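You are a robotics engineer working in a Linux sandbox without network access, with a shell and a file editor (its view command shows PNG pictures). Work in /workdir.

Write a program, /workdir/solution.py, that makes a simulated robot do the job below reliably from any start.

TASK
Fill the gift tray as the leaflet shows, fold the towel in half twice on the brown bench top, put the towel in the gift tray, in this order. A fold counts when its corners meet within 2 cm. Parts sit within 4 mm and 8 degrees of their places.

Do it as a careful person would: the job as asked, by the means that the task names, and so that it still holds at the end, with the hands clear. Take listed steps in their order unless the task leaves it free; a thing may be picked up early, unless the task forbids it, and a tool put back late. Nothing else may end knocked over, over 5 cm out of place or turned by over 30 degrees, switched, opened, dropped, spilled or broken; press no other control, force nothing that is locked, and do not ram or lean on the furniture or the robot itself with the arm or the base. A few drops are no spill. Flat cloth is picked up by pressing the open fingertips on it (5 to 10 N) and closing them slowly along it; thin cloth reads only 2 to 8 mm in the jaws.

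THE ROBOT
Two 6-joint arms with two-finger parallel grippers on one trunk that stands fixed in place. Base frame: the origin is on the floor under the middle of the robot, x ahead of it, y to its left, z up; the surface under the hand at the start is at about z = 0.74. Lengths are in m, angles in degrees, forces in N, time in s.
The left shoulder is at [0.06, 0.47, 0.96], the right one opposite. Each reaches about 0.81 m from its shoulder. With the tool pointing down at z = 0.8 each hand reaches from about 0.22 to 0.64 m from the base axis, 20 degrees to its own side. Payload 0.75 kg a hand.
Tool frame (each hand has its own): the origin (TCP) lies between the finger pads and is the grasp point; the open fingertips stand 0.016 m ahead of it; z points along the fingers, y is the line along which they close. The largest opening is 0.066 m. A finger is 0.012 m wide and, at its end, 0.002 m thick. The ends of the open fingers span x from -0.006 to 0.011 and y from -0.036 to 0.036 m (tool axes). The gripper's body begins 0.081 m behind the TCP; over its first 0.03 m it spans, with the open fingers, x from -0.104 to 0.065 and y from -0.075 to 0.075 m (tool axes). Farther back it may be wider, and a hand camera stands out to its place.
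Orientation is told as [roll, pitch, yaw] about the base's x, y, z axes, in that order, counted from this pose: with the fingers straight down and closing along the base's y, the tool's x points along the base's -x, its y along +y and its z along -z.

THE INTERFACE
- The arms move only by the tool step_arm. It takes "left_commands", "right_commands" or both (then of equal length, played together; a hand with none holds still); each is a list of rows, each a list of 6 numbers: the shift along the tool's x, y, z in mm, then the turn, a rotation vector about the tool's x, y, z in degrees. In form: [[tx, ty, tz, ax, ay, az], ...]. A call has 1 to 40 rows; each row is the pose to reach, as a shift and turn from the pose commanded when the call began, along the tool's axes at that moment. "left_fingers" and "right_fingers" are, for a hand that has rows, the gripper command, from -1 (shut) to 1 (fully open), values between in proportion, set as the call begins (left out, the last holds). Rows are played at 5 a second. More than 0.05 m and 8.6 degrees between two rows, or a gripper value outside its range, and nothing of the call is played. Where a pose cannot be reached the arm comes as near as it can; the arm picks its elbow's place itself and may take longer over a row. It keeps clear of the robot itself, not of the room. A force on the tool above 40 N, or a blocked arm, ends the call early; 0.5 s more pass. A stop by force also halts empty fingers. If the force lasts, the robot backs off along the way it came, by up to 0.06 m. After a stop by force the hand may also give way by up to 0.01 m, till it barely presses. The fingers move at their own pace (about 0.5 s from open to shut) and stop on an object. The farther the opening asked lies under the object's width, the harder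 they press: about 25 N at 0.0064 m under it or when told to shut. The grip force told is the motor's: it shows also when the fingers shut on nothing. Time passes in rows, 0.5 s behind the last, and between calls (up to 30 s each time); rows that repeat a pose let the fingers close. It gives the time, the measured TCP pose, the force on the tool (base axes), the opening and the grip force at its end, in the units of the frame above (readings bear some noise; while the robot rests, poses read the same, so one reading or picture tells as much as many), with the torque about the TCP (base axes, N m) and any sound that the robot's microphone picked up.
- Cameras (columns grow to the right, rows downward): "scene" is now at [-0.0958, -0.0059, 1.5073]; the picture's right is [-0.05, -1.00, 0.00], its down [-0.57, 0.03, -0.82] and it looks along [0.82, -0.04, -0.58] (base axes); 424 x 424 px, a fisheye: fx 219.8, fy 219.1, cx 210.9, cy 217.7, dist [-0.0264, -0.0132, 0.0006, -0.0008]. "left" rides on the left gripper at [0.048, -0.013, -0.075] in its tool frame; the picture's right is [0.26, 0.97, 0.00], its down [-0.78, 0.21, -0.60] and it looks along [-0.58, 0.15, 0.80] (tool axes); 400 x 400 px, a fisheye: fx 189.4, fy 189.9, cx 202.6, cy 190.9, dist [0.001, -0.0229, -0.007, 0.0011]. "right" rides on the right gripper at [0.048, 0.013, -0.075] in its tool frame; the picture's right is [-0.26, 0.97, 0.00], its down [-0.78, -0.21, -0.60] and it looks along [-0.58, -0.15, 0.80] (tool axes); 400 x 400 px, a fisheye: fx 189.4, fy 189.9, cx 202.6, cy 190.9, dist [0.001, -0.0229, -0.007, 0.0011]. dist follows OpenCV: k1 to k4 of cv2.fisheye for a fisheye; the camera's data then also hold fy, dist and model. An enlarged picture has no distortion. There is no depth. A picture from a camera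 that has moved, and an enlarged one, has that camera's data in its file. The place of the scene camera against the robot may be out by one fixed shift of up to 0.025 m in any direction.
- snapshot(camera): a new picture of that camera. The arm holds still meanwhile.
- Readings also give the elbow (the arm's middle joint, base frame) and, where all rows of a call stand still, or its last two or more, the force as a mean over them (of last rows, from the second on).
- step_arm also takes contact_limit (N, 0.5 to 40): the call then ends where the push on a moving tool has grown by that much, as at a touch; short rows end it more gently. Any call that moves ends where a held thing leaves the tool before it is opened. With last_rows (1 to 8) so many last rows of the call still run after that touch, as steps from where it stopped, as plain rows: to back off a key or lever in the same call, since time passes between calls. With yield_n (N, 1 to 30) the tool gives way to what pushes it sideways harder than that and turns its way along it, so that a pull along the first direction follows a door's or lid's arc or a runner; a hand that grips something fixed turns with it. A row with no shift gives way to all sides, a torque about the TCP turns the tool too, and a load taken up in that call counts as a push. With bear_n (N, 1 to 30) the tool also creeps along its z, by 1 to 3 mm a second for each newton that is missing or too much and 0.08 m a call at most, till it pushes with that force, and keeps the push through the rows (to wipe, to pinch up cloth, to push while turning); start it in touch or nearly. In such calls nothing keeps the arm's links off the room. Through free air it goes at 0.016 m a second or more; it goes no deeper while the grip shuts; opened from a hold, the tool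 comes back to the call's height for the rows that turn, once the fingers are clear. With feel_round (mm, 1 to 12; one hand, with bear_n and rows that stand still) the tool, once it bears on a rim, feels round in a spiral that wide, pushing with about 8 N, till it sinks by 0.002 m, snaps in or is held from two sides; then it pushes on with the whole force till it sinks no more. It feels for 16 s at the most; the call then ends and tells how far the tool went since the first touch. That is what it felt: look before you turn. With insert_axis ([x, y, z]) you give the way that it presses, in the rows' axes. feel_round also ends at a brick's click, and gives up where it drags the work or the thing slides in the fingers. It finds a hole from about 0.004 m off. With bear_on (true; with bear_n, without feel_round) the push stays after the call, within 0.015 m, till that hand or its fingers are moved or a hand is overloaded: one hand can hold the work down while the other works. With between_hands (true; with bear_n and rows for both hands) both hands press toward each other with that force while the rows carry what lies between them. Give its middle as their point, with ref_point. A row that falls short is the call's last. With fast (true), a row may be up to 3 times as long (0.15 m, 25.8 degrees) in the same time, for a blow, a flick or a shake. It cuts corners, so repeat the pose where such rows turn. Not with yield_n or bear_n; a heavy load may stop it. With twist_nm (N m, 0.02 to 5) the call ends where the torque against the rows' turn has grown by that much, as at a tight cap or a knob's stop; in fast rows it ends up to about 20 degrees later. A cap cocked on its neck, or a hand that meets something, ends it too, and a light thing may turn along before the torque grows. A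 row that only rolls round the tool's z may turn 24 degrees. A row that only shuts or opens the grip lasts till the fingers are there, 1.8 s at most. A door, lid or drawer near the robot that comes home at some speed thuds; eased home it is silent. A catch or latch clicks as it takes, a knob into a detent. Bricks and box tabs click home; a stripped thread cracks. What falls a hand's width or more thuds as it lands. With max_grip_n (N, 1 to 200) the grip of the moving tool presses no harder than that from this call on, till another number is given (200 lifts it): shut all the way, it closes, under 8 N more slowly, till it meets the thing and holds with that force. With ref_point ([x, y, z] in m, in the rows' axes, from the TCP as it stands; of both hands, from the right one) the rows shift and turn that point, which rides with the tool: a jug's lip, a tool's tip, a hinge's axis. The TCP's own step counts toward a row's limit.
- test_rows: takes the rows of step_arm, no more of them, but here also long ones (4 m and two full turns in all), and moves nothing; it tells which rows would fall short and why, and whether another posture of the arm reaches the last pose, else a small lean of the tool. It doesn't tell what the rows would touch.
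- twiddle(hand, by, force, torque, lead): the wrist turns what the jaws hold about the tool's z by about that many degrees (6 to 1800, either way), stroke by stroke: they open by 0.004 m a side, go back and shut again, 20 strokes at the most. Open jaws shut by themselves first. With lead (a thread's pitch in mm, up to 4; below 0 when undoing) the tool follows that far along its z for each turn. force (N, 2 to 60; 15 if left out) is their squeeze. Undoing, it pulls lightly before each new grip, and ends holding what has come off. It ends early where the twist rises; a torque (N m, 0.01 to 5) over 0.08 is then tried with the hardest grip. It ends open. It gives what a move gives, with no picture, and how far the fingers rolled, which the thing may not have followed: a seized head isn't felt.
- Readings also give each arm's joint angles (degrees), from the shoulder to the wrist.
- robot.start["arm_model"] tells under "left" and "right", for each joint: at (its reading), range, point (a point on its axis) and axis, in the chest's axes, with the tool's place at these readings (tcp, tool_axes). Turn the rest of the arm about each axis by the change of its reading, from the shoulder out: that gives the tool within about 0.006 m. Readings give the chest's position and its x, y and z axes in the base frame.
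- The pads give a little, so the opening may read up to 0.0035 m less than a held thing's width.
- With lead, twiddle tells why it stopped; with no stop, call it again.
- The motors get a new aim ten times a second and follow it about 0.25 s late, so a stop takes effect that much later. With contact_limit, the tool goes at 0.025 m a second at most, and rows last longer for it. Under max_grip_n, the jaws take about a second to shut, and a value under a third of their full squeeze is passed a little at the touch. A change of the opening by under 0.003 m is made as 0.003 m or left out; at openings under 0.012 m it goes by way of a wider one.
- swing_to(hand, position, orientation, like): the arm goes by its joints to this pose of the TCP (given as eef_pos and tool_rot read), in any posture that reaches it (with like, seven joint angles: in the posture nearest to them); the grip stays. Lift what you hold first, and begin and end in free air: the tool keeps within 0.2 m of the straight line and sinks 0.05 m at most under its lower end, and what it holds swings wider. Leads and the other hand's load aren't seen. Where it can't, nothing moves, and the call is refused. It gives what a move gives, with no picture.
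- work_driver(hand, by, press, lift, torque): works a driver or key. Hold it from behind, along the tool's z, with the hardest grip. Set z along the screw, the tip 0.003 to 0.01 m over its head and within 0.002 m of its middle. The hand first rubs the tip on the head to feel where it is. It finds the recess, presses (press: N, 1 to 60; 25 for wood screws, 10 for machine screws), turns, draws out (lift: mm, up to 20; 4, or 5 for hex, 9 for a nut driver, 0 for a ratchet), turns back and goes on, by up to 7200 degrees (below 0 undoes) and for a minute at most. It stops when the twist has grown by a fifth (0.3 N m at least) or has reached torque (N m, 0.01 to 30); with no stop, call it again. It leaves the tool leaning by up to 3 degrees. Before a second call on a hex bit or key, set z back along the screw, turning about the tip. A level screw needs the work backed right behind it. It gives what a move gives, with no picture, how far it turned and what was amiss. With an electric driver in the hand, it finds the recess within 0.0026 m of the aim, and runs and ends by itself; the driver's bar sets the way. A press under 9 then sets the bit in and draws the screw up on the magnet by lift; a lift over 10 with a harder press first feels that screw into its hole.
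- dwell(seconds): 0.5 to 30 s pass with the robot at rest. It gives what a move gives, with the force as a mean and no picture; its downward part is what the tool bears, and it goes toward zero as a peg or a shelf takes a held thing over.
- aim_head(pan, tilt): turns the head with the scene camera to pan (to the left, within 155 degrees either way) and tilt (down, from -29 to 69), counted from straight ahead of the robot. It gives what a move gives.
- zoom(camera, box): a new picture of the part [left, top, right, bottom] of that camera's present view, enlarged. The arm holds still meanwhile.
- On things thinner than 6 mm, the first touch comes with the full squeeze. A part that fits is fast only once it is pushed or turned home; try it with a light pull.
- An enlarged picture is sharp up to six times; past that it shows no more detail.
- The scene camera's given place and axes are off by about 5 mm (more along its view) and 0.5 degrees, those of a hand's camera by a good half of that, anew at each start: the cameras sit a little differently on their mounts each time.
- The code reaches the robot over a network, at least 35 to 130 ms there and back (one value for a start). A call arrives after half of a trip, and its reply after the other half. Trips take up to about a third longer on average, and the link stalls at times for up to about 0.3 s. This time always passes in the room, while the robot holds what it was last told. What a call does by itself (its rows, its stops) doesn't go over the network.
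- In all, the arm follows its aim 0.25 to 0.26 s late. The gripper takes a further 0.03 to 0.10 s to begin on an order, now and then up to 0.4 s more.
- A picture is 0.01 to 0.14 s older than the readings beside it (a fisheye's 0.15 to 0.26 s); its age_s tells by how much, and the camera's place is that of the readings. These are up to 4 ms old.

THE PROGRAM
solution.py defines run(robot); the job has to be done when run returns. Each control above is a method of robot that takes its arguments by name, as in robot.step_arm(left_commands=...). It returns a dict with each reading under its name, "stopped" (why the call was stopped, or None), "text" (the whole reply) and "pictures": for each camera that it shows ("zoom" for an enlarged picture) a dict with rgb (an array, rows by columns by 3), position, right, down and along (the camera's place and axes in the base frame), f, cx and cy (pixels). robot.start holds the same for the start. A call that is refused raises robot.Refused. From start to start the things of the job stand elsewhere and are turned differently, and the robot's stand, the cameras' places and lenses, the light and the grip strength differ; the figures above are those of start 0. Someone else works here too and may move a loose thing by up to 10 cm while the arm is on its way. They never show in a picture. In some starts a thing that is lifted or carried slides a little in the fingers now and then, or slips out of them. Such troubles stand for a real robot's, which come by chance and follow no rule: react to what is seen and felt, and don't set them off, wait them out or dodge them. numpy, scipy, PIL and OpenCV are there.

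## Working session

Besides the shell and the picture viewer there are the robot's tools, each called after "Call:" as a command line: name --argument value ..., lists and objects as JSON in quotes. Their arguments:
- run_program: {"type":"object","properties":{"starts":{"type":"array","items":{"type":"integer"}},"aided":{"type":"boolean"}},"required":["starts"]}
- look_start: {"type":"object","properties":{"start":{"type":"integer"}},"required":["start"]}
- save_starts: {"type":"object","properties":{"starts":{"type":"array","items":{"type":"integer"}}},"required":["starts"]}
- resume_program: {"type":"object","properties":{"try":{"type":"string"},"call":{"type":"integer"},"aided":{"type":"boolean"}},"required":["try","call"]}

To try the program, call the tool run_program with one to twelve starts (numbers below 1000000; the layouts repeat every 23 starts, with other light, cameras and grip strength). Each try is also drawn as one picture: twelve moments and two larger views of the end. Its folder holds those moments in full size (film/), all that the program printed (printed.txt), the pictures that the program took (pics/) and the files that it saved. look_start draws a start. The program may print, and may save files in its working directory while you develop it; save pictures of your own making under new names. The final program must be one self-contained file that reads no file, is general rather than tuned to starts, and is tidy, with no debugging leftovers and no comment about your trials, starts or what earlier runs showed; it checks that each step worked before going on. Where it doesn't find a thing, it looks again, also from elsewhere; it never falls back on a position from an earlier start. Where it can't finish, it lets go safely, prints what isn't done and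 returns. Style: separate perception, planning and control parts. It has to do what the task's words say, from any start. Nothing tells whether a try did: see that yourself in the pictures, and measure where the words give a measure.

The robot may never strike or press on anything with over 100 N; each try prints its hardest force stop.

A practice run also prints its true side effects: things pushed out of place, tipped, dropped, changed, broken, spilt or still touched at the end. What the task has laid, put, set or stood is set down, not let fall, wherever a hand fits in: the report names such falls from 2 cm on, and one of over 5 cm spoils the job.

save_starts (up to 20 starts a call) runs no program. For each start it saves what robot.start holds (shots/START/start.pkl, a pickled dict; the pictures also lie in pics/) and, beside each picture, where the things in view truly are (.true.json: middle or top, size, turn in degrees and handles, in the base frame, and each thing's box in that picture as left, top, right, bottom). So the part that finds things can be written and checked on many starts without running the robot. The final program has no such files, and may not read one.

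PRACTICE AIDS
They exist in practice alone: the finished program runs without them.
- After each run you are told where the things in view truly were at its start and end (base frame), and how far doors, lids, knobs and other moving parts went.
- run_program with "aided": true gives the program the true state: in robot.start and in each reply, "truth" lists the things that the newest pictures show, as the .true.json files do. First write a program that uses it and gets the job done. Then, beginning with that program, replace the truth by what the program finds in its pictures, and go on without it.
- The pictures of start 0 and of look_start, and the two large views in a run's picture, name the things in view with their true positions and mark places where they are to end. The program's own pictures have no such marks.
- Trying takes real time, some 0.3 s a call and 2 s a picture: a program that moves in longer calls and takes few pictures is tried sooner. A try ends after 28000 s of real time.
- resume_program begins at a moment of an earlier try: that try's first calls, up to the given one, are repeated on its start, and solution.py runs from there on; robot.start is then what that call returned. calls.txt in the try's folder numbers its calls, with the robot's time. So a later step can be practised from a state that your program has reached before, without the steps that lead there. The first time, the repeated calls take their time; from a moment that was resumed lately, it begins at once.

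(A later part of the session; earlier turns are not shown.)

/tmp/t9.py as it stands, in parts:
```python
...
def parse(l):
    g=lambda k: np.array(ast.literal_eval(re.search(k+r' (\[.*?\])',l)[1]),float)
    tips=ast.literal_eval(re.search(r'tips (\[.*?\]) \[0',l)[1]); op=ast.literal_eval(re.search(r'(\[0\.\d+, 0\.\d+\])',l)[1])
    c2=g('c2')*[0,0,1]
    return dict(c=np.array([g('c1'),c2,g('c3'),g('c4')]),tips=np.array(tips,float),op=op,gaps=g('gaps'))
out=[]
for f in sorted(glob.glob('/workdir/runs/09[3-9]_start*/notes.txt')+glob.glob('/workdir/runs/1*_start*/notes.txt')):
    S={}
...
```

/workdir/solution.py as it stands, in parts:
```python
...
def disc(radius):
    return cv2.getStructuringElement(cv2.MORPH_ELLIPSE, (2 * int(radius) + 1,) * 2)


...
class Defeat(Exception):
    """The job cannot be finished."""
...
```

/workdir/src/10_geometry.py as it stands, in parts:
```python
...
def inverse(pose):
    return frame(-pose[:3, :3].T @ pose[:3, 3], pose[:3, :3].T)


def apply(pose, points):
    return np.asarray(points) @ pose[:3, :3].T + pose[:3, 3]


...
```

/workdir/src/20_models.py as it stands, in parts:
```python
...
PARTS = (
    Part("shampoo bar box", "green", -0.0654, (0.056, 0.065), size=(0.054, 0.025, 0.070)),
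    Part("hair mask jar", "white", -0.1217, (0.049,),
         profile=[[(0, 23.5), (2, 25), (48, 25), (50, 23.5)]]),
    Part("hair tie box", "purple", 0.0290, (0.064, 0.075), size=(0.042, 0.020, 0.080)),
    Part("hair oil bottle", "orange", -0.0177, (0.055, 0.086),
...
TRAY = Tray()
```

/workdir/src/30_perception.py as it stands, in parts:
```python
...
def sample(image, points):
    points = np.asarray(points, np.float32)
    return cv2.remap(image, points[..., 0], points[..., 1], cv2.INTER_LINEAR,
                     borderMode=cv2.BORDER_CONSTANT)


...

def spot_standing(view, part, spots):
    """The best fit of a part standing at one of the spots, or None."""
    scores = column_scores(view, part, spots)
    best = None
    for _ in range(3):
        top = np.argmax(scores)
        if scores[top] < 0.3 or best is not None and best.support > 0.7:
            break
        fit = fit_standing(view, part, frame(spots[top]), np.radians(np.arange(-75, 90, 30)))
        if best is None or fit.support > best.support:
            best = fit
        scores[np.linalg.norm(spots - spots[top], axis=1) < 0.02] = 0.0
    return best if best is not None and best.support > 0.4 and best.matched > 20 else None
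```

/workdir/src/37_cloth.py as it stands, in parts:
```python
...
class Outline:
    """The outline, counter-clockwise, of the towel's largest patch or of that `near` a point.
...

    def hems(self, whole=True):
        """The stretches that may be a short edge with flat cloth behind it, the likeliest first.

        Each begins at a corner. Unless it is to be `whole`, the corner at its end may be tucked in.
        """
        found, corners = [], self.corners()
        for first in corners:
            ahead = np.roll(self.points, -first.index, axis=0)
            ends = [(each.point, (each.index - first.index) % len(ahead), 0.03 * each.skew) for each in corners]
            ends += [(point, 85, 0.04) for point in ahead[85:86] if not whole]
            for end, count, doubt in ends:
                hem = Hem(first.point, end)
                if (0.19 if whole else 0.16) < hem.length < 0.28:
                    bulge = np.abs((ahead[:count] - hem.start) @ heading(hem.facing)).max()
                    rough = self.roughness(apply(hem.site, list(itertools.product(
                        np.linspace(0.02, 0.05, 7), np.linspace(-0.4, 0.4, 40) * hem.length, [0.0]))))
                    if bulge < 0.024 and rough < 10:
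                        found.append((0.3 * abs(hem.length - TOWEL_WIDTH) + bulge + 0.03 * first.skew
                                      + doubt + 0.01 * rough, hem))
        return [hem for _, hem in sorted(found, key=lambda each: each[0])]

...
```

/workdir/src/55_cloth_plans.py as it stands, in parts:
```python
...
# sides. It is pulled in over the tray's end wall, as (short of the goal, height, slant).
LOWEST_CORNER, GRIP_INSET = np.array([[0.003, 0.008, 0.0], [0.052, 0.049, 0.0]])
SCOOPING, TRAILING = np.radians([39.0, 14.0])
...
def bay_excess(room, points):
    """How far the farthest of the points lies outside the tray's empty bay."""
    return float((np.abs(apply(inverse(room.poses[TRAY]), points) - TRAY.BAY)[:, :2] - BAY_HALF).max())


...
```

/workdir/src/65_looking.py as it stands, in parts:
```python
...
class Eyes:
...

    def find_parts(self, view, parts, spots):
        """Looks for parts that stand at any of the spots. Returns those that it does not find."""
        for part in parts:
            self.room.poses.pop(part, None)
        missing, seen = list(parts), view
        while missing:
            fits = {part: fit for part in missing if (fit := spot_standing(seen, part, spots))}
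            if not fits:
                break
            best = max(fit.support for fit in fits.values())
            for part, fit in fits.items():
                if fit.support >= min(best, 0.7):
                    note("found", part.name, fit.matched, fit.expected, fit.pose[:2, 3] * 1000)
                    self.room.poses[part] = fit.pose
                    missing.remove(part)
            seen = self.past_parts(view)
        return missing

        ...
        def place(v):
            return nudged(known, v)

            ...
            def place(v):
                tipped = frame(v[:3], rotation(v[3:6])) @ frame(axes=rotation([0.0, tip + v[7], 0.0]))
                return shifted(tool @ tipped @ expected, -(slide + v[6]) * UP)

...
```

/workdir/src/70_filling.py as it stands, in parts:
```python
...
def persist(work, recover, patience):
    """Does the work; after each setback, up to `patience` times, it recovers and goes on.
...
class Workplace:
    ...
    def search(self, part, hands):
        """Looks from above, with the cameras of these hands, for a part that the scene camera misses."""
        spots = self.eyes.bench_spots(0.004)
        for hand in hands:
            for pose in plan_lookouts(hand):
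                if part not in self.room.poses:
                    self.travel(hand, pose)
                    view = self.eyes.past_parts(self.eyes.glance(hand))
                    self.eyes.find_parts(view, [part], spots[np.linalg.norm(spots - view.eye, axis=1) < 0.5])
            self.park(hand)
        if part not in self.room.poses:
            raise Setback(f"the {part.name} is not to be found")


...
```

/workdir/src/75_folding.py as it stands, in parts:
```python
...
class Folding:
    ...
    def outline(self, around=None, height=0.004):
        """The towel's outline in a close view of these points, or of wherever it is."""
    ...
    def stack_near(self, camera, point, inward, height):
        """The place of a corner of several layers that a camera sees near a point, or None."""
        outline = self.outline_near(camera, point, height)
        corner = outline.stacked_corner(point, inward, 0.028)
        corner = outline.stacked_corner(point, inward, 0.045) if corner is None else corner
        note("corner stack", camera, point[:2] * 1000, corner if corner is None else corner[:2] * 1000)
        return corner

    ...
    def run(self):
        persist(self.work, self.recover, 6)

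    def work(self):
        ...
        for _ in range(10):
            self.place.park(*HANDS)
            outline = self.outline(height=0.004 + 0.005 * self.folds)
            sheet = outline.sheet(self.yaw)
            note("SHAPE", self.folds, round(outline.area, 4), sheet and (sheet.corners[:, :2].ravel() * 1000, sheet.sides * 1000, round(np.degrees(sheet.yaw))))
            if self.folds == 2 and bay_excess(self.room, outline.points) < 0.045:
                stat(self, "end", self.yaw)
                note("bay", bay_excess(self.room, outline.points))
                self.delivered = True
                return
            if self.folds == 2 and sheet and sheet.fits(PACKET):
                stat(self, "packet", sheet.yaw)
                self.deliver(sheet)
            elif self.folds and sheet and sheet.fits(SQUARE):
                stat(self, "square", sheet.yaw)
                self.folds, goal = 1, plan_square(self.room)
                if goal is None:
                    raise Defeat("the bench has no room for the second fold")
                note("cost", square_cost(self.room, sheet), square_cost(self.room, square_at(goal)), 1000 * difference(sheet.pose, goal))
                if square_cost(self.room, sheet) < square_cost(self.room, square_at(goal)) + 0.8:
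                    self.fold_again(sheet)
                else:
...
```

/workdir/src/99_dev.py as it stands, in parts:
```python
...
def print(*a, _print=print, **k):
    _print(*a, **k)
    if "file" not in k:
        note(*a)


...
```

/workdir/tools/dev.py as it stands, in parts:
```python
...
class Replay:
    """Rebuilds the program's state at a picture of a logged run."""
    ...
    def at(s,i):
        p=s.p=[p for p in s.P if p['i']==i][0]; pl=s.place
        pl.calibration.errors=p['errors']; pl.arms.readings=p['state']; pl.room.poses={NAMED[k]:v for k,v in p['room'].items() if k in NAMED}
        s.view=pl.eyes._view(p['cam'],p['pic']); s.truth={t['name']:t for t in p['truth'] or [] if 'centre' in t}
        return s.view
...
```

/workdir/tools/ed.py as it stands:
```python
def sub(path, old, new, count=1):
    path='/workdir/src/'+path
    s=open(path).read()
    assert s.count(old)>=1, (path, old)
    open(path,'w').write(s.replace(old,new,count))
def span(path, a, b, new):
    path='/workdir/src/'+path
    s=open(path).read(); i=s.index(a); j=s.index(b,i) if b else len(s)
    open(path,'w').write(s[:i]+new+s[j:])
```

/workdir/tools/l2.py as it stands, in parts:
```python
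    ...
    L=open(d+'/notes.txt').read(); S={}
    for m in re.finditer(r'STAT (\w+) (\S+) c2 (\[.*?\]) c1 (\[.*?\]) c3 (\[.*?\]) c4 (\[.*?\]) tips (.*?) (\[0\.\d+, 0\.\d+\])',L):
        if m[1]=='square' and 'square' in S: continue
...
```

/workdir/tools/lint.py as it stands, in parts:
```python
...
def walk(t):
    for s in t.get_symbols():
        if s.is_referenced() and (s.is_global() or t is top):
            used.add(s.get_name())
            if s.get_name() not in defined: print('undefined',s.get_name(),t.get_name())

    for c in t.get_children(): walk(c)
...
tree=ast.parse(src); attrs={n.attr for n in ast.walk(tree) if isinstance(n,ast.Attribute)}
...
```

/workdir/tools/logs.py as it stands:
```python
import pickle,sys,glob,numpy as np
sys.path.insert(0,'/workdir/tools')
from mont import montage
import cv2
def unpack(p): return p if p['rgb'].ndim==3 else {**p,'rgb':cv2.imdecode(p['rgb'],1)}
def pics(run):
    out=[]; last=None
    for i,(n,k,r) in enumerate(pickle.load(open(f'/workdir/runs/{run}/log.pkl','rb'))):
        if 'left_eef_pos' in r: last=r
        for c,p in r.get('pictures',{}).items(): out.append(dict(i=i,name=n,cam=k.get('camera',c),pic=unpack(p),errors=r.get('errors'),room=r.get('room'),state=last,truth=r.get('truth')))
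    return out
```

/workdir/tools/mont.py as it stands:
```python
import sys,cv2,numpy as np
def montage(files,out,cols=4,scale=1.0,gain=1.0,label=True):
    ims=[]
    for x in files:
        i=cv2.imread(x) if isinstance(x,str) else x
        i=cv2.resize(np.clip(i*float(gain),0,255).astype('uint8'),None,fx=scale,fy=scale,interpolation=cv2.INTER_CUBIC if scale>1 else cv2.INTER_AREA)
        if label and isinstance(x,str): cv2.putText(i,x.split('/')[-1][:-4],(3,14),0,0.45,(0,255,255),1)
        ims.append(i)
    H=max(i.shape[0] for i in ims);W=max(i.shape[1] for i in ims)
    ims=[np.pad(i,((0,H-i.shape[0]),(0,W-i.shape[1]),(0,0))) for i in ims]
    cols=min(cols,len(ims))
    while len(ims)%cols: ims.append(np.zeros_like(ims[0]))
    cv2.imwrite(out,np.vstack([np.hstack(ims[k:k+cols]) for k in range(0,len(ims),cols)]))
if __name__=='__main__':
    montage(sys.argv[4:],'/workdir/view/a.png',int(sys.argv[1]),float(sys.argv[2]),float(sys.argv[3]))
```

```bash
cd /workdir && cat > /tmp/t11.py <<'E'
import re,glob,ast,numpy as np
np.set_printoptions(linewidth=200,suppress=True,precision=2)
exec(open('/tmp/t9.py').read().split('out=[]')[0])
rows=[]
for f in sorted(glob.glob('/workdir/runs/09[5-9]_start*/notes.txt')+glob.glob('/workdir/runs/1*_start*/notes.txt')):
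    S={}; T=open(f).read().split('\n')
    for k,l in enumerate(T):
        m=re.search(r'STAT (\w+) (\S+) c2 (\[.*?\])',l)
        if m: S[m[1]]=parse(l); S[m[1]].update(k=k,yaw=np.radians(float(m[2])),c2=np.array(eval(m[3])[:2],float))
    if 'carried' not in S or not len(S['lifted']['tips']): continue
    P=S['packet']; k=P['k']; Rm=np.array([[np.cos(P['yaw']),-np.sin(P['yaw'])],[np.sin(P['yaw']),np.cos(P['yaw'])]])
    arr=[np.array(eval('['+a+']')) for a in re.findall(r'array\(\[(.*?)\]\)',[l for l in T[:k] if 'SHAPE' in l][-1])]
    cs=[l for l in T[k:S['scooped']['k']] if 'corner stack' in l][-1]; a,b=[(np.array(x.split(),float)-P['c2'])@Rm for x in re.findall(r'\[([^\]s]*)\]',cs)[-2:]]
    raised=[l for l in T[:S['raised']['k']] if 'corner stack right' in l][-1]
    L=S['lifted']; d=L['c'][:,:2]-L['tips'][-1,:2]; lat=d@[-np.sin(np.radians(39)),np.cos(np.radians(39))]; al=d@[np.cos(np.radians(39)),np.sin(np.radians(39))]
    rows.append((f.split('/')[-2],*b,arr[1][0],P['c'][2,1],P['c'][3,1],P['c'][0,1],*lat,*al,S['carried']['gaps'].max(),S['end']['gaps'].max() if 'end' in S else 99,P['gaps'].max()))
A=np.array([r[1:] for r in rows]); names='sx sy width c3y c4y c1y lat1 lat2 lat3 lat4 al1 al2 al3 al4 carried end pk'.split()
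print(names); print(A.mean(0)); print(A.std(0)); print('batch101',A[-12:].mean(0))
for t in ('lat2','lat3','sy'):
    y=A[:,names.index(t)]; print(t,dict(zip(names[:6],np.corrcoef(A[:,:6].T,y)[-1,:6].round(2).tolist())))
for cols in ([2],[1],[0,1]):
    X=np.c_[A[:,cols],np.ones(len(A))]; c=np.linalg.lstsq(X,A[:,7],rcond=None)[0]; print(cols,c,(A[:,7]-X@c).std())
for r in sorted(rows,key=lambda r:-r[8])[:12]: print(r[0],np.array(r[1:]).round().astype(int))
E
python3 /tmp/t11.py
```

```text
['sx', 'sy', 'width', 'c3y', 'c4y', 'c1y', 'lat1', 'lat2', 'lat3', 'lat4', 'al1', 'al2', 'al3', 'al4', 'carried', 'end', 'pk']
[ -2.83 -14.07 141.29  -8.16  -7.74   4.22   3.49   6.21  -2.03  -1.96 -24.17  -3.86  -6.86 -19.33  32.03  20.52  17.57]
[ 3.49  5.08  5.37  3.2   5.76  6.14 10.04  5.04  6.61  9.28  5.5   3.25  5.26  6.38 18.08 36.74  4.87]
batch101 [ -2.25 -17.7  143.62  -8.67 -12.67   1.33   5.58   9.97   1.65  -0.35 -25.29  -6.62  -6.28 -17.44  39.83  28.92  16.5 ]
lat2 {'sx': 0.27, 'sy': -0.78, 'width': 0.09, 'c3y': -0.06, 'c4y': -0.43, 'c1y': -0.28}
lat3 {'sx': 0.03, 'sy': -0.63, 'width': 0.29, 'c3y': 0.49, 'c4y': -0.49, 'c1y': 0.03}
sy {'sx': 0.18, 'sy': 1.0, 'width': -0.02, 'c3y': 0.21, 'c4y': 0.52, 'c1y': 0.38}
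[2] [ 0.08 -5.5 ] 5.023452675162493
[1] [-0.77 -4.61] 3.18302832278155
[0, 1] [ 0.62 -0.85 -3.94] 2.370228991370206
101_start139 [  4 -16 145 -10 -11  -4   6  17   0  -3 -33  -7  -4 -18  46  20  13]
101_start142 [ -2 -26 144  -6 -15   1   5  17  13  -6 -19  -7 -15 -19  37  14  17]
100_start119 [ -4 -21 145  -7 -10   2  13  17  12   8 -16   0  -4 -13  80 216  12]
101_start149 [ -7 -32 145  -8 -27  -1  13  16  13   5 -29 -15  -5 -17  37  12  28]
101_start144 [  1 -15 136 -10  -7   2   3  15   1   4 -23  -4  -3 -12  34   9  12]
101_start145 [  0 -24 139  -8 -20  -3  13  14  11   3 -27 -17  -6 -18 145 209  20]
095_start72 [ -2 -21 145  -6 -13   2  -2  14   5 -12 -23  -6 -10 -26  40  22  16]
096_start93 [  4 -10 144  -1  -8  12  23  13  14   2 -29  -9 -14 -18  30  22  21]
099_start126 [ -4 -19 145  -7  -7  11  26  12   9  19 -23  -1  -5 -23  30  13  18]
100_start129 [ -5 -18 148  -5 -14   6  10  12   6  -4 -19  -3  -6  -9  31  15  20]
101_start138 [  2 -14 146 -11 -15  -4   1  11  -4  -7 -26  -8  -7 -12  37  11  15]
095_start79 [ -4 -18 142  -5 -27 -12 -20   9   3 -20 -26  -5 -10 -24  37  23  33]
```

```bash
cd /workdir && cat > /tmp/t12.py <<'E'
exec(open('/tmp/t11.py').read().replace("    L=S['lifted']; d=","    m=re.findall(r'\\[([^\\]s]*)\\]',raised); rr=(np.array(m[-1].split(),float)-P['c2'])@Rm if 'None' not in raised else [np.nan]*2; fold=(arr[0][:2]-P['c2'])@Rm; EX.append([*rr,*fold,*a])\n    L=S['lifted']; d=").replace('rows=[]','rows=[];EX=[]').split("for t in (")[0])
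E=np.array(EX); ok=~np.isnan(E[:,0]); print(ok.sum(),len(ok),np.nanmean(E,0),np.nanstd(E,0),np.nanmean(E[-22:],0))
print(np.corrcoef(np.c_[A[ok][:,[0,1]],E[ok]].T))
for w in (0,.25,.5,.75,1):
    e=(1-w)*A[ok][:,:2]+w*E[ok][:,:2]; lat=e@[-np.sin(np.radians(39)),np.cos(np.radians(39))]; print(w,e.mean(0),e.std(0),lat.std(),np.percentile(lat-lat.mean(),[0,5,95,100]))
for w in (0,.25,.5,.75,1):
    e=A[:,:2].copy(); e[:,1]=(1-w)*e[:,1]+w*(E[:,3]-126); lat=e@[-np.sin(np.radians(39)),np.cos(np.radians(39))]; print(w,e.mean(0),e.std(0),lat.std(),np.percentile(lat-lat.mean(),[0,5,95,100]), e[-22:].mean(0))
E
python3 /tmp/t12.py
```

```text
['sx', 'sy', 'width', 'c3y', 'c4y', 'c1y', 'lat1', 'lat2', 'lat3', 'lat4', 'al1', 'al2', 'al3', 'al4', 'carried', 'end', 'pk']
[ -2.83 -14.07 141.29  -8.16  -7.74   4.22   3.49   6.21  -2.03  -1.96 -24.17  -3.86  -6.86 -19.33  32.03  20.52  17.57]
[ 3.49  5.08  5.37  3.2   5.76  6.14 10.04  5.04  6.61  9.28  5.5   3.25  5.26  6.38 18.08 36.74  4.87]
batch101 [ -2.25 -17.7  143.62  -8.67 -12.67   1.33   5.58   9.97   1.65  -0.35 -25.29  -6.62  -6.28 -17.44  39.83  28.92  16.5 ]
58 58 [  1.55 -13.78  -5.42 130.68  -4.43 -10.53] [4.74 9.52 3.57 6.91 3.82 4.9 ] [  3.1  -17.16  -5.88 128.94  -4.74 -13.28]
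[[ 1.    0.18  0.18  0.19  0.27 -0.01  0.95  0.17]
 [ 0.18  1.   -0.31  0.66 -0.13  0.5   0.28  0.73]
 [ 0.18 -0.31  1.   -0.71 -0.09 -0.16  0.11 -0.2 ]
 [ 0.19  0.66 -0.71  1.    0.11  0.4   0.26  0.5 ]
 [ 0.27 -0.13 -0.09  0.11  1.   -0.53  0.24 -0.29]
 [-0.01  0.5  -0.16  0.4  -0.53  1.    0.03  0.63]
 [ 0.95  0.28  0.11  0.26  0.24  0.03  1.    0.22]
 [ 0.17  0.73 -0.2   0.5  -0.29  0.63  0.22  1.  ]]
0 [ -2.83 -14.07] [3.49 5.08] 4.156163367263902 [-11.19  -6.35   7.06  10.82]
0.25 [ -1.74 -13.99] [3.06 5.67] 4.849635033736102 [-25.21  -5.15   6.82  10.6 ]
0.5 [ -0.64 -13.92] [3.19 6.71] 6.210824516903533 [-39.22  -4.6    6.08  11.16]
0.75 [  0.45 -13.85] [3.81 8.04] 7.901888229617952 [-53.23  -4.53   6.62  11.73]
1 [  1.55 -13.78] [4.74 9.52] 9.75271496565212 [-67.25  -5.54   7.21  12.29]
0 [ -2.83 -14.07] [3.49 5.08] 4.156163367263902 [-11.19  -6.35   7.06  10.82] [ -3.08 -16.61]
0.25 [-2.83 -9.38] [3.49 4.92] 4.133675149298637 [-9.37 -5.41  7.88 11.44] [ -3.08 -11.72]
0.5 [-2.83 -4.69] [3.49 5.22] 4.4474668586294115 [-9.09 -7.48  8.45 12.06] [-3.08 -6.83]
0.75 [-2.83 -0.01] [3.49 5.93] 5.0350538816799135 [-10.21  -8.87   9.03  12.75] [-3.08 -1.94]
1 [-2.83  4.68] [3.49 6.91] 5.8140079668304665 [-12.95  -9.22   8.99  14.19] [-3.08  2.94]
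```

```bash
cd /workdir && cat > /tmp/e.py <<'E'
exec(open('tools/ed.py').read())
sub('55_cloth_plans.py','np.array([[0.003, 0.008, 0.0], [0.052, 0.049, 0.0]])','np.array([[0.002, 0.014, 0.0], [0.052, 0.049, 0.0]])')
sub('75_folding.py','persist(self.work, self.recover, 6)','persist(self.work, self.recover, 8)')
sub('30_perception.py','''def spot_standing(view, part, spots):
    """The best fit of a part standing at one of the spots, or None."""''','''def spot_standing(view, part, spots, least_support):
    """The best fit of a part standing at one of the spots, or None."""''')
sub('30_perception.py','best.support > 0.4 and best.matched > 20 else None','best.support > least_support and best.matched > 20 else None')
sub('65_looking.py','def find_parts(self, view, parts, spots):','def find_parts(self, view, parts, spots, least_support=0.4):')
sub('65_looking.py','spot_standing(seen, part, spots))}','spot_standing(seen, part, spots, least_support))}')
sub('70_filling.py','''                    self.eyes.find_parts(view, [part], spots[np.linalg.norm(spots - view.eye, axis=1) < 0.5])''','''                    near = spots[np.linalg.norm(spots - view.eye, axis=1) < 0.5]
                    self.eyes.find_parts(view, [part], near, 0.6)''')
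E
python3 /tmp/e.py; cat > tools/final.py <<'E'
"""Builds the final solution.py: the sources without their development statements."""
import ast,glob,re,sys
src=''.join(open(f).read() for f in sorted(glob.glob('/workdir/src/*.py')) if f.split('/')[-1][:2] not in('98','99'))
DROP={'note','stat','check','check_seat','check_all','check_towel','check_folds'}
lines=src.split('\n'); gone=set()
for n in ast.walk(ast.parse(src)):
    if isinstance(n,ast.Expr) and isinstance(n.value,ast.Call):
        f=n.value.func
        if isinstance(f,ast.Name) and f.id in DROP or ast.unparse(f).startswith('DEV.'):
            gone|=set(range(n.lineno-1,n.end_lineno))
out='\n'.join(l for i,l in enumerate(lines) if i not in gone)
ast.parse(out)
assert not re.search(r'\bDEV\b|\btruth\b|traceback|pickle|\bopen\(',out)
open(sys.argv[1] if len(sys.argv)>1 else '/workdir/solution.py','w').write(out)
print(len(out.split('\n')),'lines; longest',max(map(len,out.split('\n'))))
E
python3 tools/final.py && python3 tools/lint.py; cat tools/lint.py; awk 'length>110' solution.py | wc -l;  awk 'length>100' solution.py | wc -l; python3 -m pyflakes solution.py 2>&1 | head
```

```text
3067 lines; longest 120
unused globals ['Chain', 'run']
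unused methods []
import ast,sys,builtins,symtable,re
src=open('/workdir/solution.py').read(); top=symtable.symtable(src,'s','exec')
defined={s.get_name() for s in top.get_symbols() if s.is_assigned() or s.is_imported() or s.is_namespace()}|set(dir(builtins))
used=set()
def walk(t):
    for s in t.get_symbols():
        if s.is_referenced() and (s.is_global() or t is top):
            used.add(s.get_name())
            if s.get_name() not in defined: print('undefined',s.get_name(),t.get_name())

    for c in t.get_children(): walk(c)
walk(top)
print('unused globals',sorted(defined-used-set(dir(builtins))))
tree=ast.parse(src); attrs={n.attr for n in ast.walk(tree) if isinstance(n,ast.Attribute)}
print('unused methods',[f'{c.name}.{f.name}' for c in tree.body if isinstance(c,ast.ClassDef) for f in c.body if isinstance(f,ast.FunctionDef) and f.name not in attrs and not f.name.startswith('__')])
17
94
python3.13: No module named pyflakes
```

View /workdir/runs/101_start145/film.png

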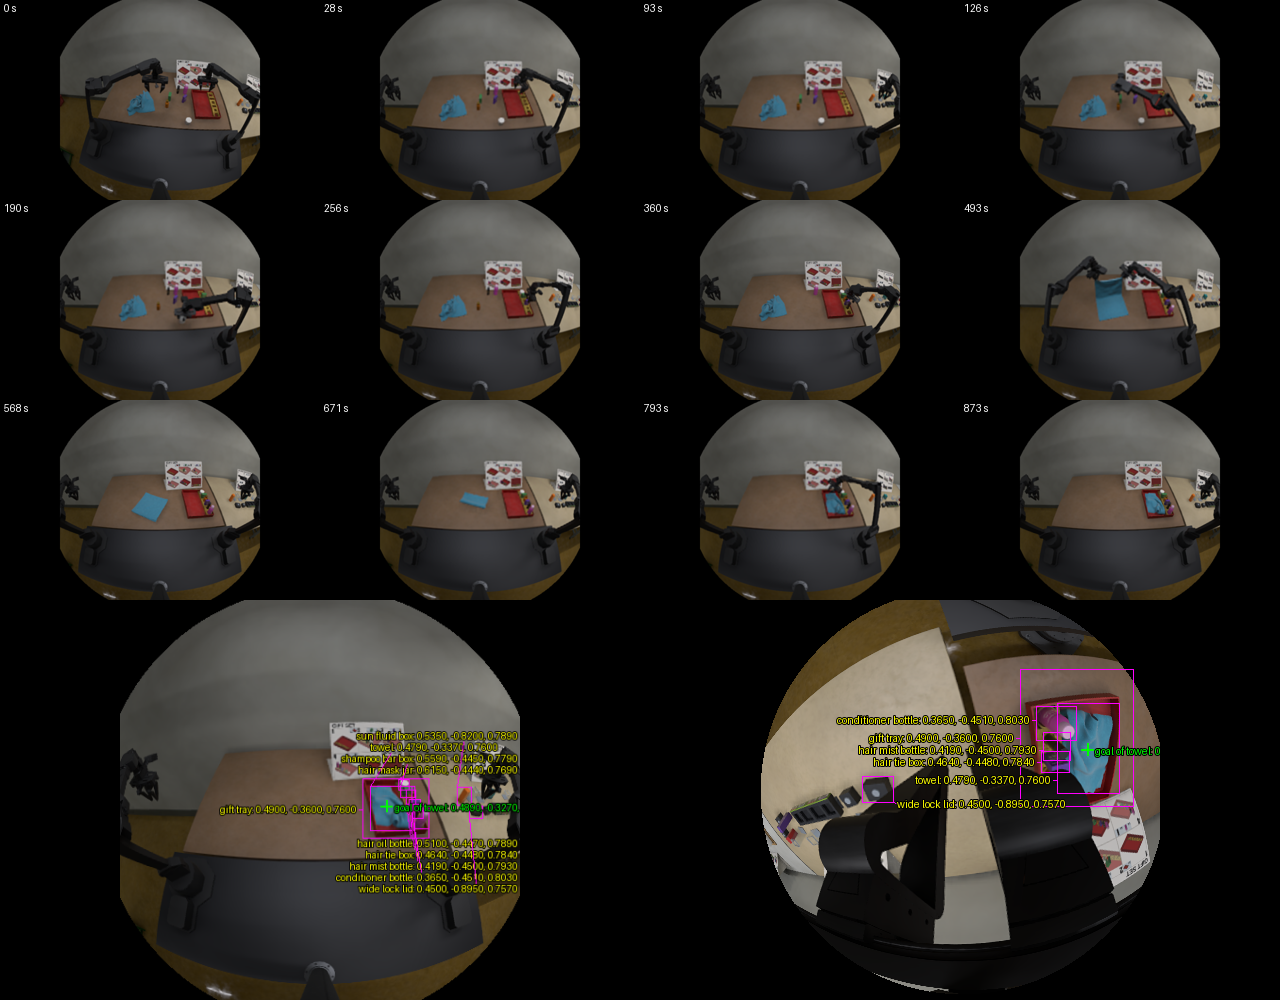

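```bash
cd /workdir && cat > /tmp/r1.py <<'E'
import sys,re
exec(open('/workdir/tools/dev.py').read())
def note(*a): pass
from multiprocessing import Pool
def one(d):
    run=d.split('/')[-1]; T=open(f'/workdir/{d}/notes.txt').read()
    m=re.findall(r'\[(\d+) \d+s\] SHAPE 2',T); e=re.findall(r'STAT end.*gaps (\[.*?\])',T)
    if not e: return None
    R=Replay(run); v=R.at(int(m[-1])); o=Outline(v,0.014); room=R.place.room
    local=apply(inverse(room.poses[TRAY]),o.points)-TRAY.BAY
    room.seated=list(PARTS)
    pts=apply(room.poses[TRAY],TRAY.BAY+np.array(list(itertools.product(np.linspace(-.085,.085,60),np.linspace(-.15,.15,100),[0.]))))
    c=np.float32(o.points[:,:2]); inside=np.array([cv2.pointPolygonTest(c,tuple(p[:2].tolist()),True) for p in pts])>0.018
    rel=sample(o.relief,((pts[inside,:2]-o.LOW)/o.CELL)[None])[0]
    return run,max(eval(e[-1])),round(float(rel.mean()),1),round(float(np.median(rel)),1),round(o.area,4),np.ptp(local,axis=0)[:2].round(3).tolist(),round(bay_excess(room,o.points),3)
runs=[d for d in open('/tmp/full.txt').read().split() if d[5:8]>='096']
res=[r for r in Pool(2).map(one,runs,1) if r]
for r in sorted(res,key=lambda r:-r[3])[:10]: print(r)
print(np.percentile([r[3] for r in res],[0,50,90]))
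for r in res:
    if r[1]>40: print('BAD',r)
E
python3 /tmp/r1.py
```

```text
('101_start145', 209, 12.8, 6.0, 0.0377, [0.171, 0.272], 0.005)
('100_start119', 216, 5.0, 3.8, 0.0391, [0.206, 0.266], 0.033)
('099_start123', 9, 3.1, 2.5, 0.0308, [0.177, 0.258], 0.014)
('101_start147', 12, 3.2, 2.5, 0.0352, [0.166, 0.266], 0.004)
('096_start100', 30, 3.1, 2.3, 0.0321, [0.177, 0.269], 0.015)
('099_start132', 8, 2.6, 2.3, 0.0328, [0.172, 0.271], 0.011)
('096_start94', 12, 2.5, 2.2, 0.0337, [0.149, 0.274], -0.007)
('100_start128', 28, 5.6, 2.2, 0.0351, [0.169, 0.281], 0.014)
('101_start146', 12, 2.6, 2.2, 0.0333, [0.165, 0.258], 0.012)
('096_start104', 17, 4.3, 2.1, 0.0328, [0.172, 0.265], 0.0)
[1.7 2.  2.3]
BAD ('100_start119', 216, 5.0, 3.8, 0.0391, [0.206, 0.266], 0.033)
BAD ('101_start145', 209, 12.8, 6.0, 0.0377, [0.171, 0.272], 0.005)
```

```bash
cd /workdir && cat > /tmp/e.py <<'E'
exec(open('tools/ed.py').read())
sub('37_cloth.py','''    def hems(self, whole=True):''','''    def is_rumpled(self):
        """Whether creases run all over the cloth."""
        mask = np.zeros(self.relief.shape, np.uint8)
        cv2.fillPoly(mask, [np.int32((self.points[:, :2] - self.LOW) / self.CELL)], 1)
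        relief = self.relief[cv2.erode(mask, disc(12)) > 0]
        return np.sum(relief > 3.2) > len(relief) / 2

    def hems(self, whole=True):''')
sub('75_folding.py','''                self.delivered = True
                return
''','''                self.delivered = True
                if outline.is_rumpled():
                    self.folds = 0
                    raise Defeat("the towel has come apart on its way into the tray")
                return
''')
E
python3 /tmp/e.py; python3 tools/final.py; cat >> tools/lint.py <<'E'
for f in ast.walk(tree):
    if isinstance(f,ast.FunctionDef):
        st={n.id for n in ast.walk(f) if isinstance(n,ast.Name) and isinstance(n.ctx,ast.Store)}|{a.arg for a in f.args.args}
        ld={n.id for n in ast.walk(f) if isinstance(n,ast.Name) and isinstance(n.ctx,ast.Load)}
        if st-ld-{'_','self'}: print('unused local',f.name,st-ld-{'_','self'})
stored={n.attr for n in ast.walk(tree) if isinstance(n,ast.Attribute) and isinstance(n.ctx,ast.Store)}
loaded={n.attr for n in ast.walk(tree) if isinstance(n,ast.Attribute) and isinstance(n.ctx,ast.Load)}
print('unread attributes',stored-loaded)
cv={t.id for c in tree.body if isinstance(c,ast.ClassDef) for a in c.body if isinstance(a,ast.Assign) for t in ast.walk(a) if isinstance(t,ast.Name) and isinstance(t.ctx,ast.Store)}
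names={n.id for n in ast.walk(tree) if isinstance(n,ast.Name) and isinstance(n.ctx,ast.Load)}
print('unread class constants',cv-loaded-names)
E
python3 tools/lint.py; awk 'length>110 {print FILENAME": "FNR": "$0}' solution.py; cat src/10_geometry.py; sed -n '/^class Leaflet/,$p' src/20_models.py
```

```text
3077 lines; longest 120
unused globals ['Chain', 'run']
unused methods []
unused local contrast {'b'}
unread attributes set()
unread class constants set()
solution.py: 387:                 points = between(middle - way * size, middle + way * size, int(2 * size[axis] / spacing))[1:-1]
solution.py: 388:                 found.append((points, *(np.broadcast_to(v, points.shape) for v in (way, -faces[np.argmin(ahead)])),
solution.py: 1005:         return self.point + self.way * cross2(other.point - self.point, other.way) / cross2(self.way, other.way)
solution.py: 1154:         sides = [self.side(point + 0.08 * coming, point, doubt), self.side(point, point + 0.08 * going, doubt)]
solution.py: 1178:             ends = [(each.point, (each.index - first.index) % len(ahead), 0.03 * each.skew) for each in corners]
solution.py: 1863:     for yaw, y, x in itertools.product(np.radians([58, 50, 66, 42]), (0.04, 0.06, 0.02, 0.08, 0.1), (0.0, 0.02)):
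solution.py: 1913:         return stroke_holds(self.corner, [0.045 + length / 4, 0.06 + length, 0.018], [0.045, 0.06, 0.018], -51)
solution.py: 1917:         return [{"right": Hold(apply(self.corner, [0.045, aside, 0.10]), yaw_of(self.corner) + np.radians(turn))}
solution.py: 2178:             self.arms.sink(hand, shifted(aim, outside), (0.022 + pinch.thickness, 0.007 + pinch.thickness / 2))
solution.py: 2214:         paths = plan_sweep(self.room_for(keys[0]), {hand: self.arms.tool(hand) for hand in keys[0]}, keys, step)
solution.py: 2271:             point = [max(x, self.room.bench_edge + 0.05), max(y, -0.02) if hand == "left" else y, BENCH_Z + 0.03]
solution.py: 2462:             options += [rated(*each) for each in itertools.product((0.0, 0.008), (-0.36, -0.22, -0.1, 0.1, 0.22, 0.36))]
solution.py: 2600:                 view = self.eyes.close_up("scene", middle + box_corners([-0.24, -0.23, 0], [0.24, 0.23, 0.08]))
solution.py: 2666:                 self.place.search(part, [hand for hand in HANDS if self.held is None or hand != self.plan.hand])
solution.py: 2982:         leaving = [trailing_hold(np.r_[hold.point[:2], BENCH_Z], packet.yaw + TRAILING, *key) for key in LEAVING]
solution.py: 2985:         self.arms.follow({"right": joint_line("right", self.arms.joints("right"), self.room.calibration.joints(
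solution.py: 3076:     print(f"Not done: {'; '.join(undone)}." if undone else "The gift tray is filled, with the folded towel in it.")


# ======================================================================================
# Geometry
# ======================================================================================

BENCH_Z = 0.74
UP = np.array([0.0, 0.0, 1.0])
TOOL_DOWN = np.diag([-1.0, 1.0, -1.0])


def unit(vectors):
    vectors = np.asarray(vectors, float)
    return vectors / np.maximum(np.linalg.norm(vectors, axis=-1, keepdims=True), 1e-12)


def ramp(value, low, high):
    """0 at `low`, 1 at `high`, linear between; `high` may be the smaller."""
    return np.clip((value - low) / (high - low), 0.0, 1.0)


def wrap(angle, period=2 * np.pi):
    return (angle + period / 2) % period - period / 2


def bearing(vector):
    return float(np.arctan2(vector[1], vector[0]))


def heading(angle):
    return np.array([np.cos(angle), np.sin(angle), 0.0])


def rotation(vector):
    return cv2.Rodrigues(np.asarray(vector, float))[0]


def rotation_vector(matrix):
    return Rotation.from_matrix(matrix).as_rotvec()


def about_x(angle):
    c, s = np.cos(angle), np.sin(angle)
    return np.array([[1.0, 0.0, 0.0], [0.0, c, -s], [0.0, s, c]])


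def about_y(angle):
    c, s = np.cos(angle), np.sin(angle)
    return np.array([[c, 0.0, s], [0.0, 1.0, 0.0], [-s, 0.0, c]])


def about_z(angle):
    c, s = np.cos(angle), np.sin(angle)
    return np.array([[c, -s, 0.0], [s, c, 0.0], [0.0, 0.0, 1.0]])


def frame(position=(0.0, 0.0, 0.0), axes=None):
    pose = np.eye(4)
    pose[:3, 3] = position
    if axes is not None:
        pose[:3, :3] = axes
    return pose


def inverse(pose):
    return frame(-pose[:3, :3].T @ pose[:3, 3], pose[:3, :3].T)


def apply(pose, points):
    return np.asarray(points) @ pose[:3, :3].T + pose[:3, 3]


def shifted(pose, shift):
    return frame(pose[:3, 3] + shift, pose[:3, :3])


def nudged(pose, change):
    """The pose shifted by change[:3] and turned about its origin by change[3:]."""
    return frame(pose[:3, 3] + change[:3], rotation(change[3:]) @ pose[:3, :3])


def difference(goal, pose):
    """The change that nudges `pose` into `goal`."""
    return np.r_[goal[:3, 3] - pose[:3, 3], rotation_vector(goal[:3, :3] @ pose[:3, :3].T)]


def yaw_of(pose):
    return bearing(pose[:3, 0])


def levelled(pose):
    """The pose set upright on the bench."""
    return frame([pose[0, 3], pose[1, 3], BENCH_Z], about_z(yaw_of(pose)))


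def tool_axes(yaw, tilt=0.0, spin=0.0):
    """Fingers down, spun about themselves, then leaning by `tilt` toward the bearing `yaw`."""
    return about_z(yaw) @ about_y(-tilt) @ about_z(spin) @ TOOL_DOWN


def box_corners(low, high):
    return np.array(list(itertools.product(*zip(low, high))), float)


def between(start, end, count):
    """`count` points spread evenly between two points, without the ends."""
    start, end = np.asarray(start, float), np.asarray(end, float)
    return start + ((np.arange(count) + 0.5) / count)[:, None] * (end - start)


def circle(count):
    angles = np.linspace(0.0, 2 * np.pi, count, endpoint=False)
    return np.c_[np.cos(angles), np.sin(angles), np.zeros(count)]


def slab_distance(excess):
    """Signed distance from a solid, given how far a point exceeds each of its bounds."""
    return np.linalg.norm(np.maximum(excess, 0.0), axis=-1) + np.minimum(excess.max(-1), 0.0)


def cross2(a, b):
    return a[..., 0] * b[..., 1] - a[..., 1] * b[..., 0]


def inside_convex(polygon, points):
    turns = cross2(np.roll(polygon, -1, axis=0) - polygon, points[:, None] - polygon)
    return np.all(turns >= 0, axis=1) | np.all(turns <= 0, axis=1)
class Leaflet(Part):
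    """The leaflet's front sheet, which leans back on the far side of the bench."""

    LEAN = np.radians(20.0)

    def __init__(self):
        super().__init__("leaflet", "paper", None, (), size=(0.002, 0.42, 0.295))

    def edges(self, eye, spacing=0.01):
        return super().edges(eye, spacing)

    def patches(self, eye):
        edges = self.edges(eye, 0.025)
        points = np.vstack([edges.points + edges.inward * step for step in (0.01, 0.04, -0.02)])
        return [(self.colour, points, np.repeat([1.0, 0.6, -0.6], len(edges.points)))]

    def distance(self, points):
        return super().distance(np.concatenate([np.minimum(points[..., :1], 0.0),
                                                points[..., 1:]], -1))


LEAFLET = Leaflet()


class Tray:
    """The gift tray. Its frame lies in the middle of its foot; the row of pockets is at -x."""

    HALF = np.array([0.125, 0.160])
    INNER = HALF - 0.004
    HEIGHT, FLOOR = 0.040, 0.004
    ROW_X, ROW_FRONT, ROW_TOP, POCKET_TOP = -0.088, -0.055, 0.0262, 0.0282
    PLAY = 0.0026
    BAY = np.array([(ROW_FRONT + INNER[0]) / 2, 0.0, FLOOR])
    TOP, FOOT, SHELL, RIM = range(4)

    def __init__(self):
        self.pieces = [box_corners([*-self.HALF, 0.0], [*self.HALF, self.HEIGHT])]
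        self.middle, self.bounds = UP * self.HEIGHT / 2, self.pieces[0]
        self._lines = []
        for part in PARTS:
            self._add_pocket(part)
        self._add_row()
        self._add_walls()
        *fields, self._faces = map(np.concatenate, zip(*self._lines))
        self._edges = Edges(*fields)

    def seat(self, part):
        """The pose of a part in its pocket."""
        return frame([self.ROW_X, part.pocket, self.FLOOR])

    def _add(self, points, along, inward, kind, face=UP):
        self._lines.append((points, *(np.broadcast_to(v, points.shape) for v in (along, inward)),
                            np.full(len(points), kind), np.broadcast_to(face, points.shape)))

    def _add_line(self, start, end, spacing, inward, kind, face=UP):
        way = np.subtract(end, start)
        self._add(between(start, end, int(np.linalg.norm(way) / spacing)), unit(way),
                  inward, kind, face)

    def _add_pocket(self, part):
        centre = np.array([self.ROW_X, part.pocket, self.POCKET_TOP])
        if part.round:
            out = circle(40)
            self._add(centre + (part.radius + self.PLAY) * out, np.cross(UP, out), out, self.TOP)
            return
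        for axis, sign in itertools.product((0, 1), (-1, 1)):
            out, way = sign * np.eye(3)[axis], np.eye(3)[1 - axis] * part.half[1 - axis]
            middle = centre + out * (part.half[axis] + self.PLAY)
            self._add_line(middle - way, middle + way, 0.003, out, self.TOP)

    def _add_row(self):
        x, y, _ = np.eye(3)
        back, end = -self.INNER[0], self.INNER[1]
        for low, high, raised in ((-152, -92, False), (-84, -47, True), (-39, 2, False),
                                  (10, 48, True), (56, 152, False)):
            z = self.POCKET_TOP if raised else self.ROW_TOP
            for at, inward, face in ((self.ROW_FRONT, -x, UP), (back, x, x)):
                self._add_line((at, low / 1000, z), (at, high / 1000, z), 0.004,
                               inward, self.TOP, face)
        for sign in (-1, 1):
            self._add_line((back + 0.003, sign * end, self.ROW_TOP),
                           (self.ROW_FRONT - 0.003, sign * end, self.ROW_TOP), 0.005,
                           -sign * y, self.TOP, -sign * y)

    def _add_walls(self):
        for axis, sign in itertools.product((0, 1), (-1, 1)):
            out, way = sign * np.eye(3)[axis], np.eye(3)[1 - axis] * (self.INNER[1 - axis] - 0.002)
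            outer, inner, top = out * self.HALF[axis], out * self.INNER[axis], UP * self.HEIGHT
            for middle, inward, kind, face in ((outer + top, -out, self.SHELL, -out),
                                               (outer, UP, self.FOOT, out),
                                               (inner + top, out, self.RIM, -out)):
                self._add_line(middle - way, middle + way, 0.006, inward, kind, face)

    def _over_walls(self, points, eye):
        """Which points the walls leave in sight of `eye`."""
        sight = eye - points
        rise = (self.HEIGHT - points[:, 2]) / np.maximum(sight[:, 2], 1e-6)
        crossing = np.abs(points + sight * rise[:, None])[:, :2]
        within = np.all(np.abs(points[:, :2]) < self.HALF - 0.001, axis=1)
        return ~within | np.all(crossing < self.INNER + 0.0005, axis=1) | (rise < 1e-6)

    def edges(self, eye):
        facing = np.sum(unit(eye - self._edges.points) * self._faces, axis=1) > 0.08
        return self._edges.subset(facing & self._over_walls(self._edges.points, eye))

    def patches(self, eye):
        def grid(xs, ys, z):
            points = np.array(list(itertools.product(xs, ys, [z])))
            return points[self._over_walls(points, eye)]

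        span = np.linspace(-0.148, 0.148, 16)
        row = grid([-0.114, -0.088, -0.062], span, self.ROW_TOP)
        bay = grid(np.linspace(-0.025, 0.11, 5), span[::2], self.HEIGHT / 2)
        shell = self.edges(eye)
        shell = shell.subset(np.isin(shell.kind, (self.SHELL, self.FOOT)))
        shell = shell.subset(slice(None, None, 3))
        inside, outside = (shell.points + step * shell.inward for step in (0.005, -0.012))
        return [("yellow", np.vstack([row, bay]), np.repeat([2.0, -1.0], [len(row), len(bay)])),
                ("red", np.vstack([bay, inside, outside]),
                 np.repeat([1.0, 1.0, -1.5], [len(bay), len(inside), len(outside)]))]

    def contrast(self, view, lines, kind):
        r, g, b = np.moveaxis(sample(view.light, lines), 2, 0)
        kind = kind[:, None]
        signal = np.select([kind == self.TOP, kind == self.SHELL], [g, 0.4 * r - 1.6 * g], 0.5 * r)
        signal = signal / (0.3 + np.mean(0.3 * r + g, axis=1, keepdims=True))
        signal = np.where(kind == self.FOOT, 2 * r / (r + 3 * g + 0.02), signal)
        own = np.where(kind == self.TOP, sample(view.colour("cream"), lines),
                       sample(view.colour("red"), lines))
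        return 2 * np.gradient(signal, axis=1) * ramp(running_mean(own, 3), 0.1, 0.5)

    def distance(self, points):
        """Distance of points (in the tray's frame) from its walls, floor and row of pockets."""
        flat = np.abs(points[..., :2])
        outside = slab_distance(np.concatenate([flat - self.HALF,
                                                points[..., 2:] - self.HEIGHT], -1))
        walls = np.maximum(outside, (self.INNER - flat).min(-1))
        row = slab_distance(np.stack([points[..., 0] - self.ROW_FRONT,
                                      points[..., 2] - self.POCKET_TOP], -1))
        return np.minimum(walls, np.maximum(outside, np.minimum(row, points[..., 2] - self.FLOOR)))


TRAY = Tray()
```

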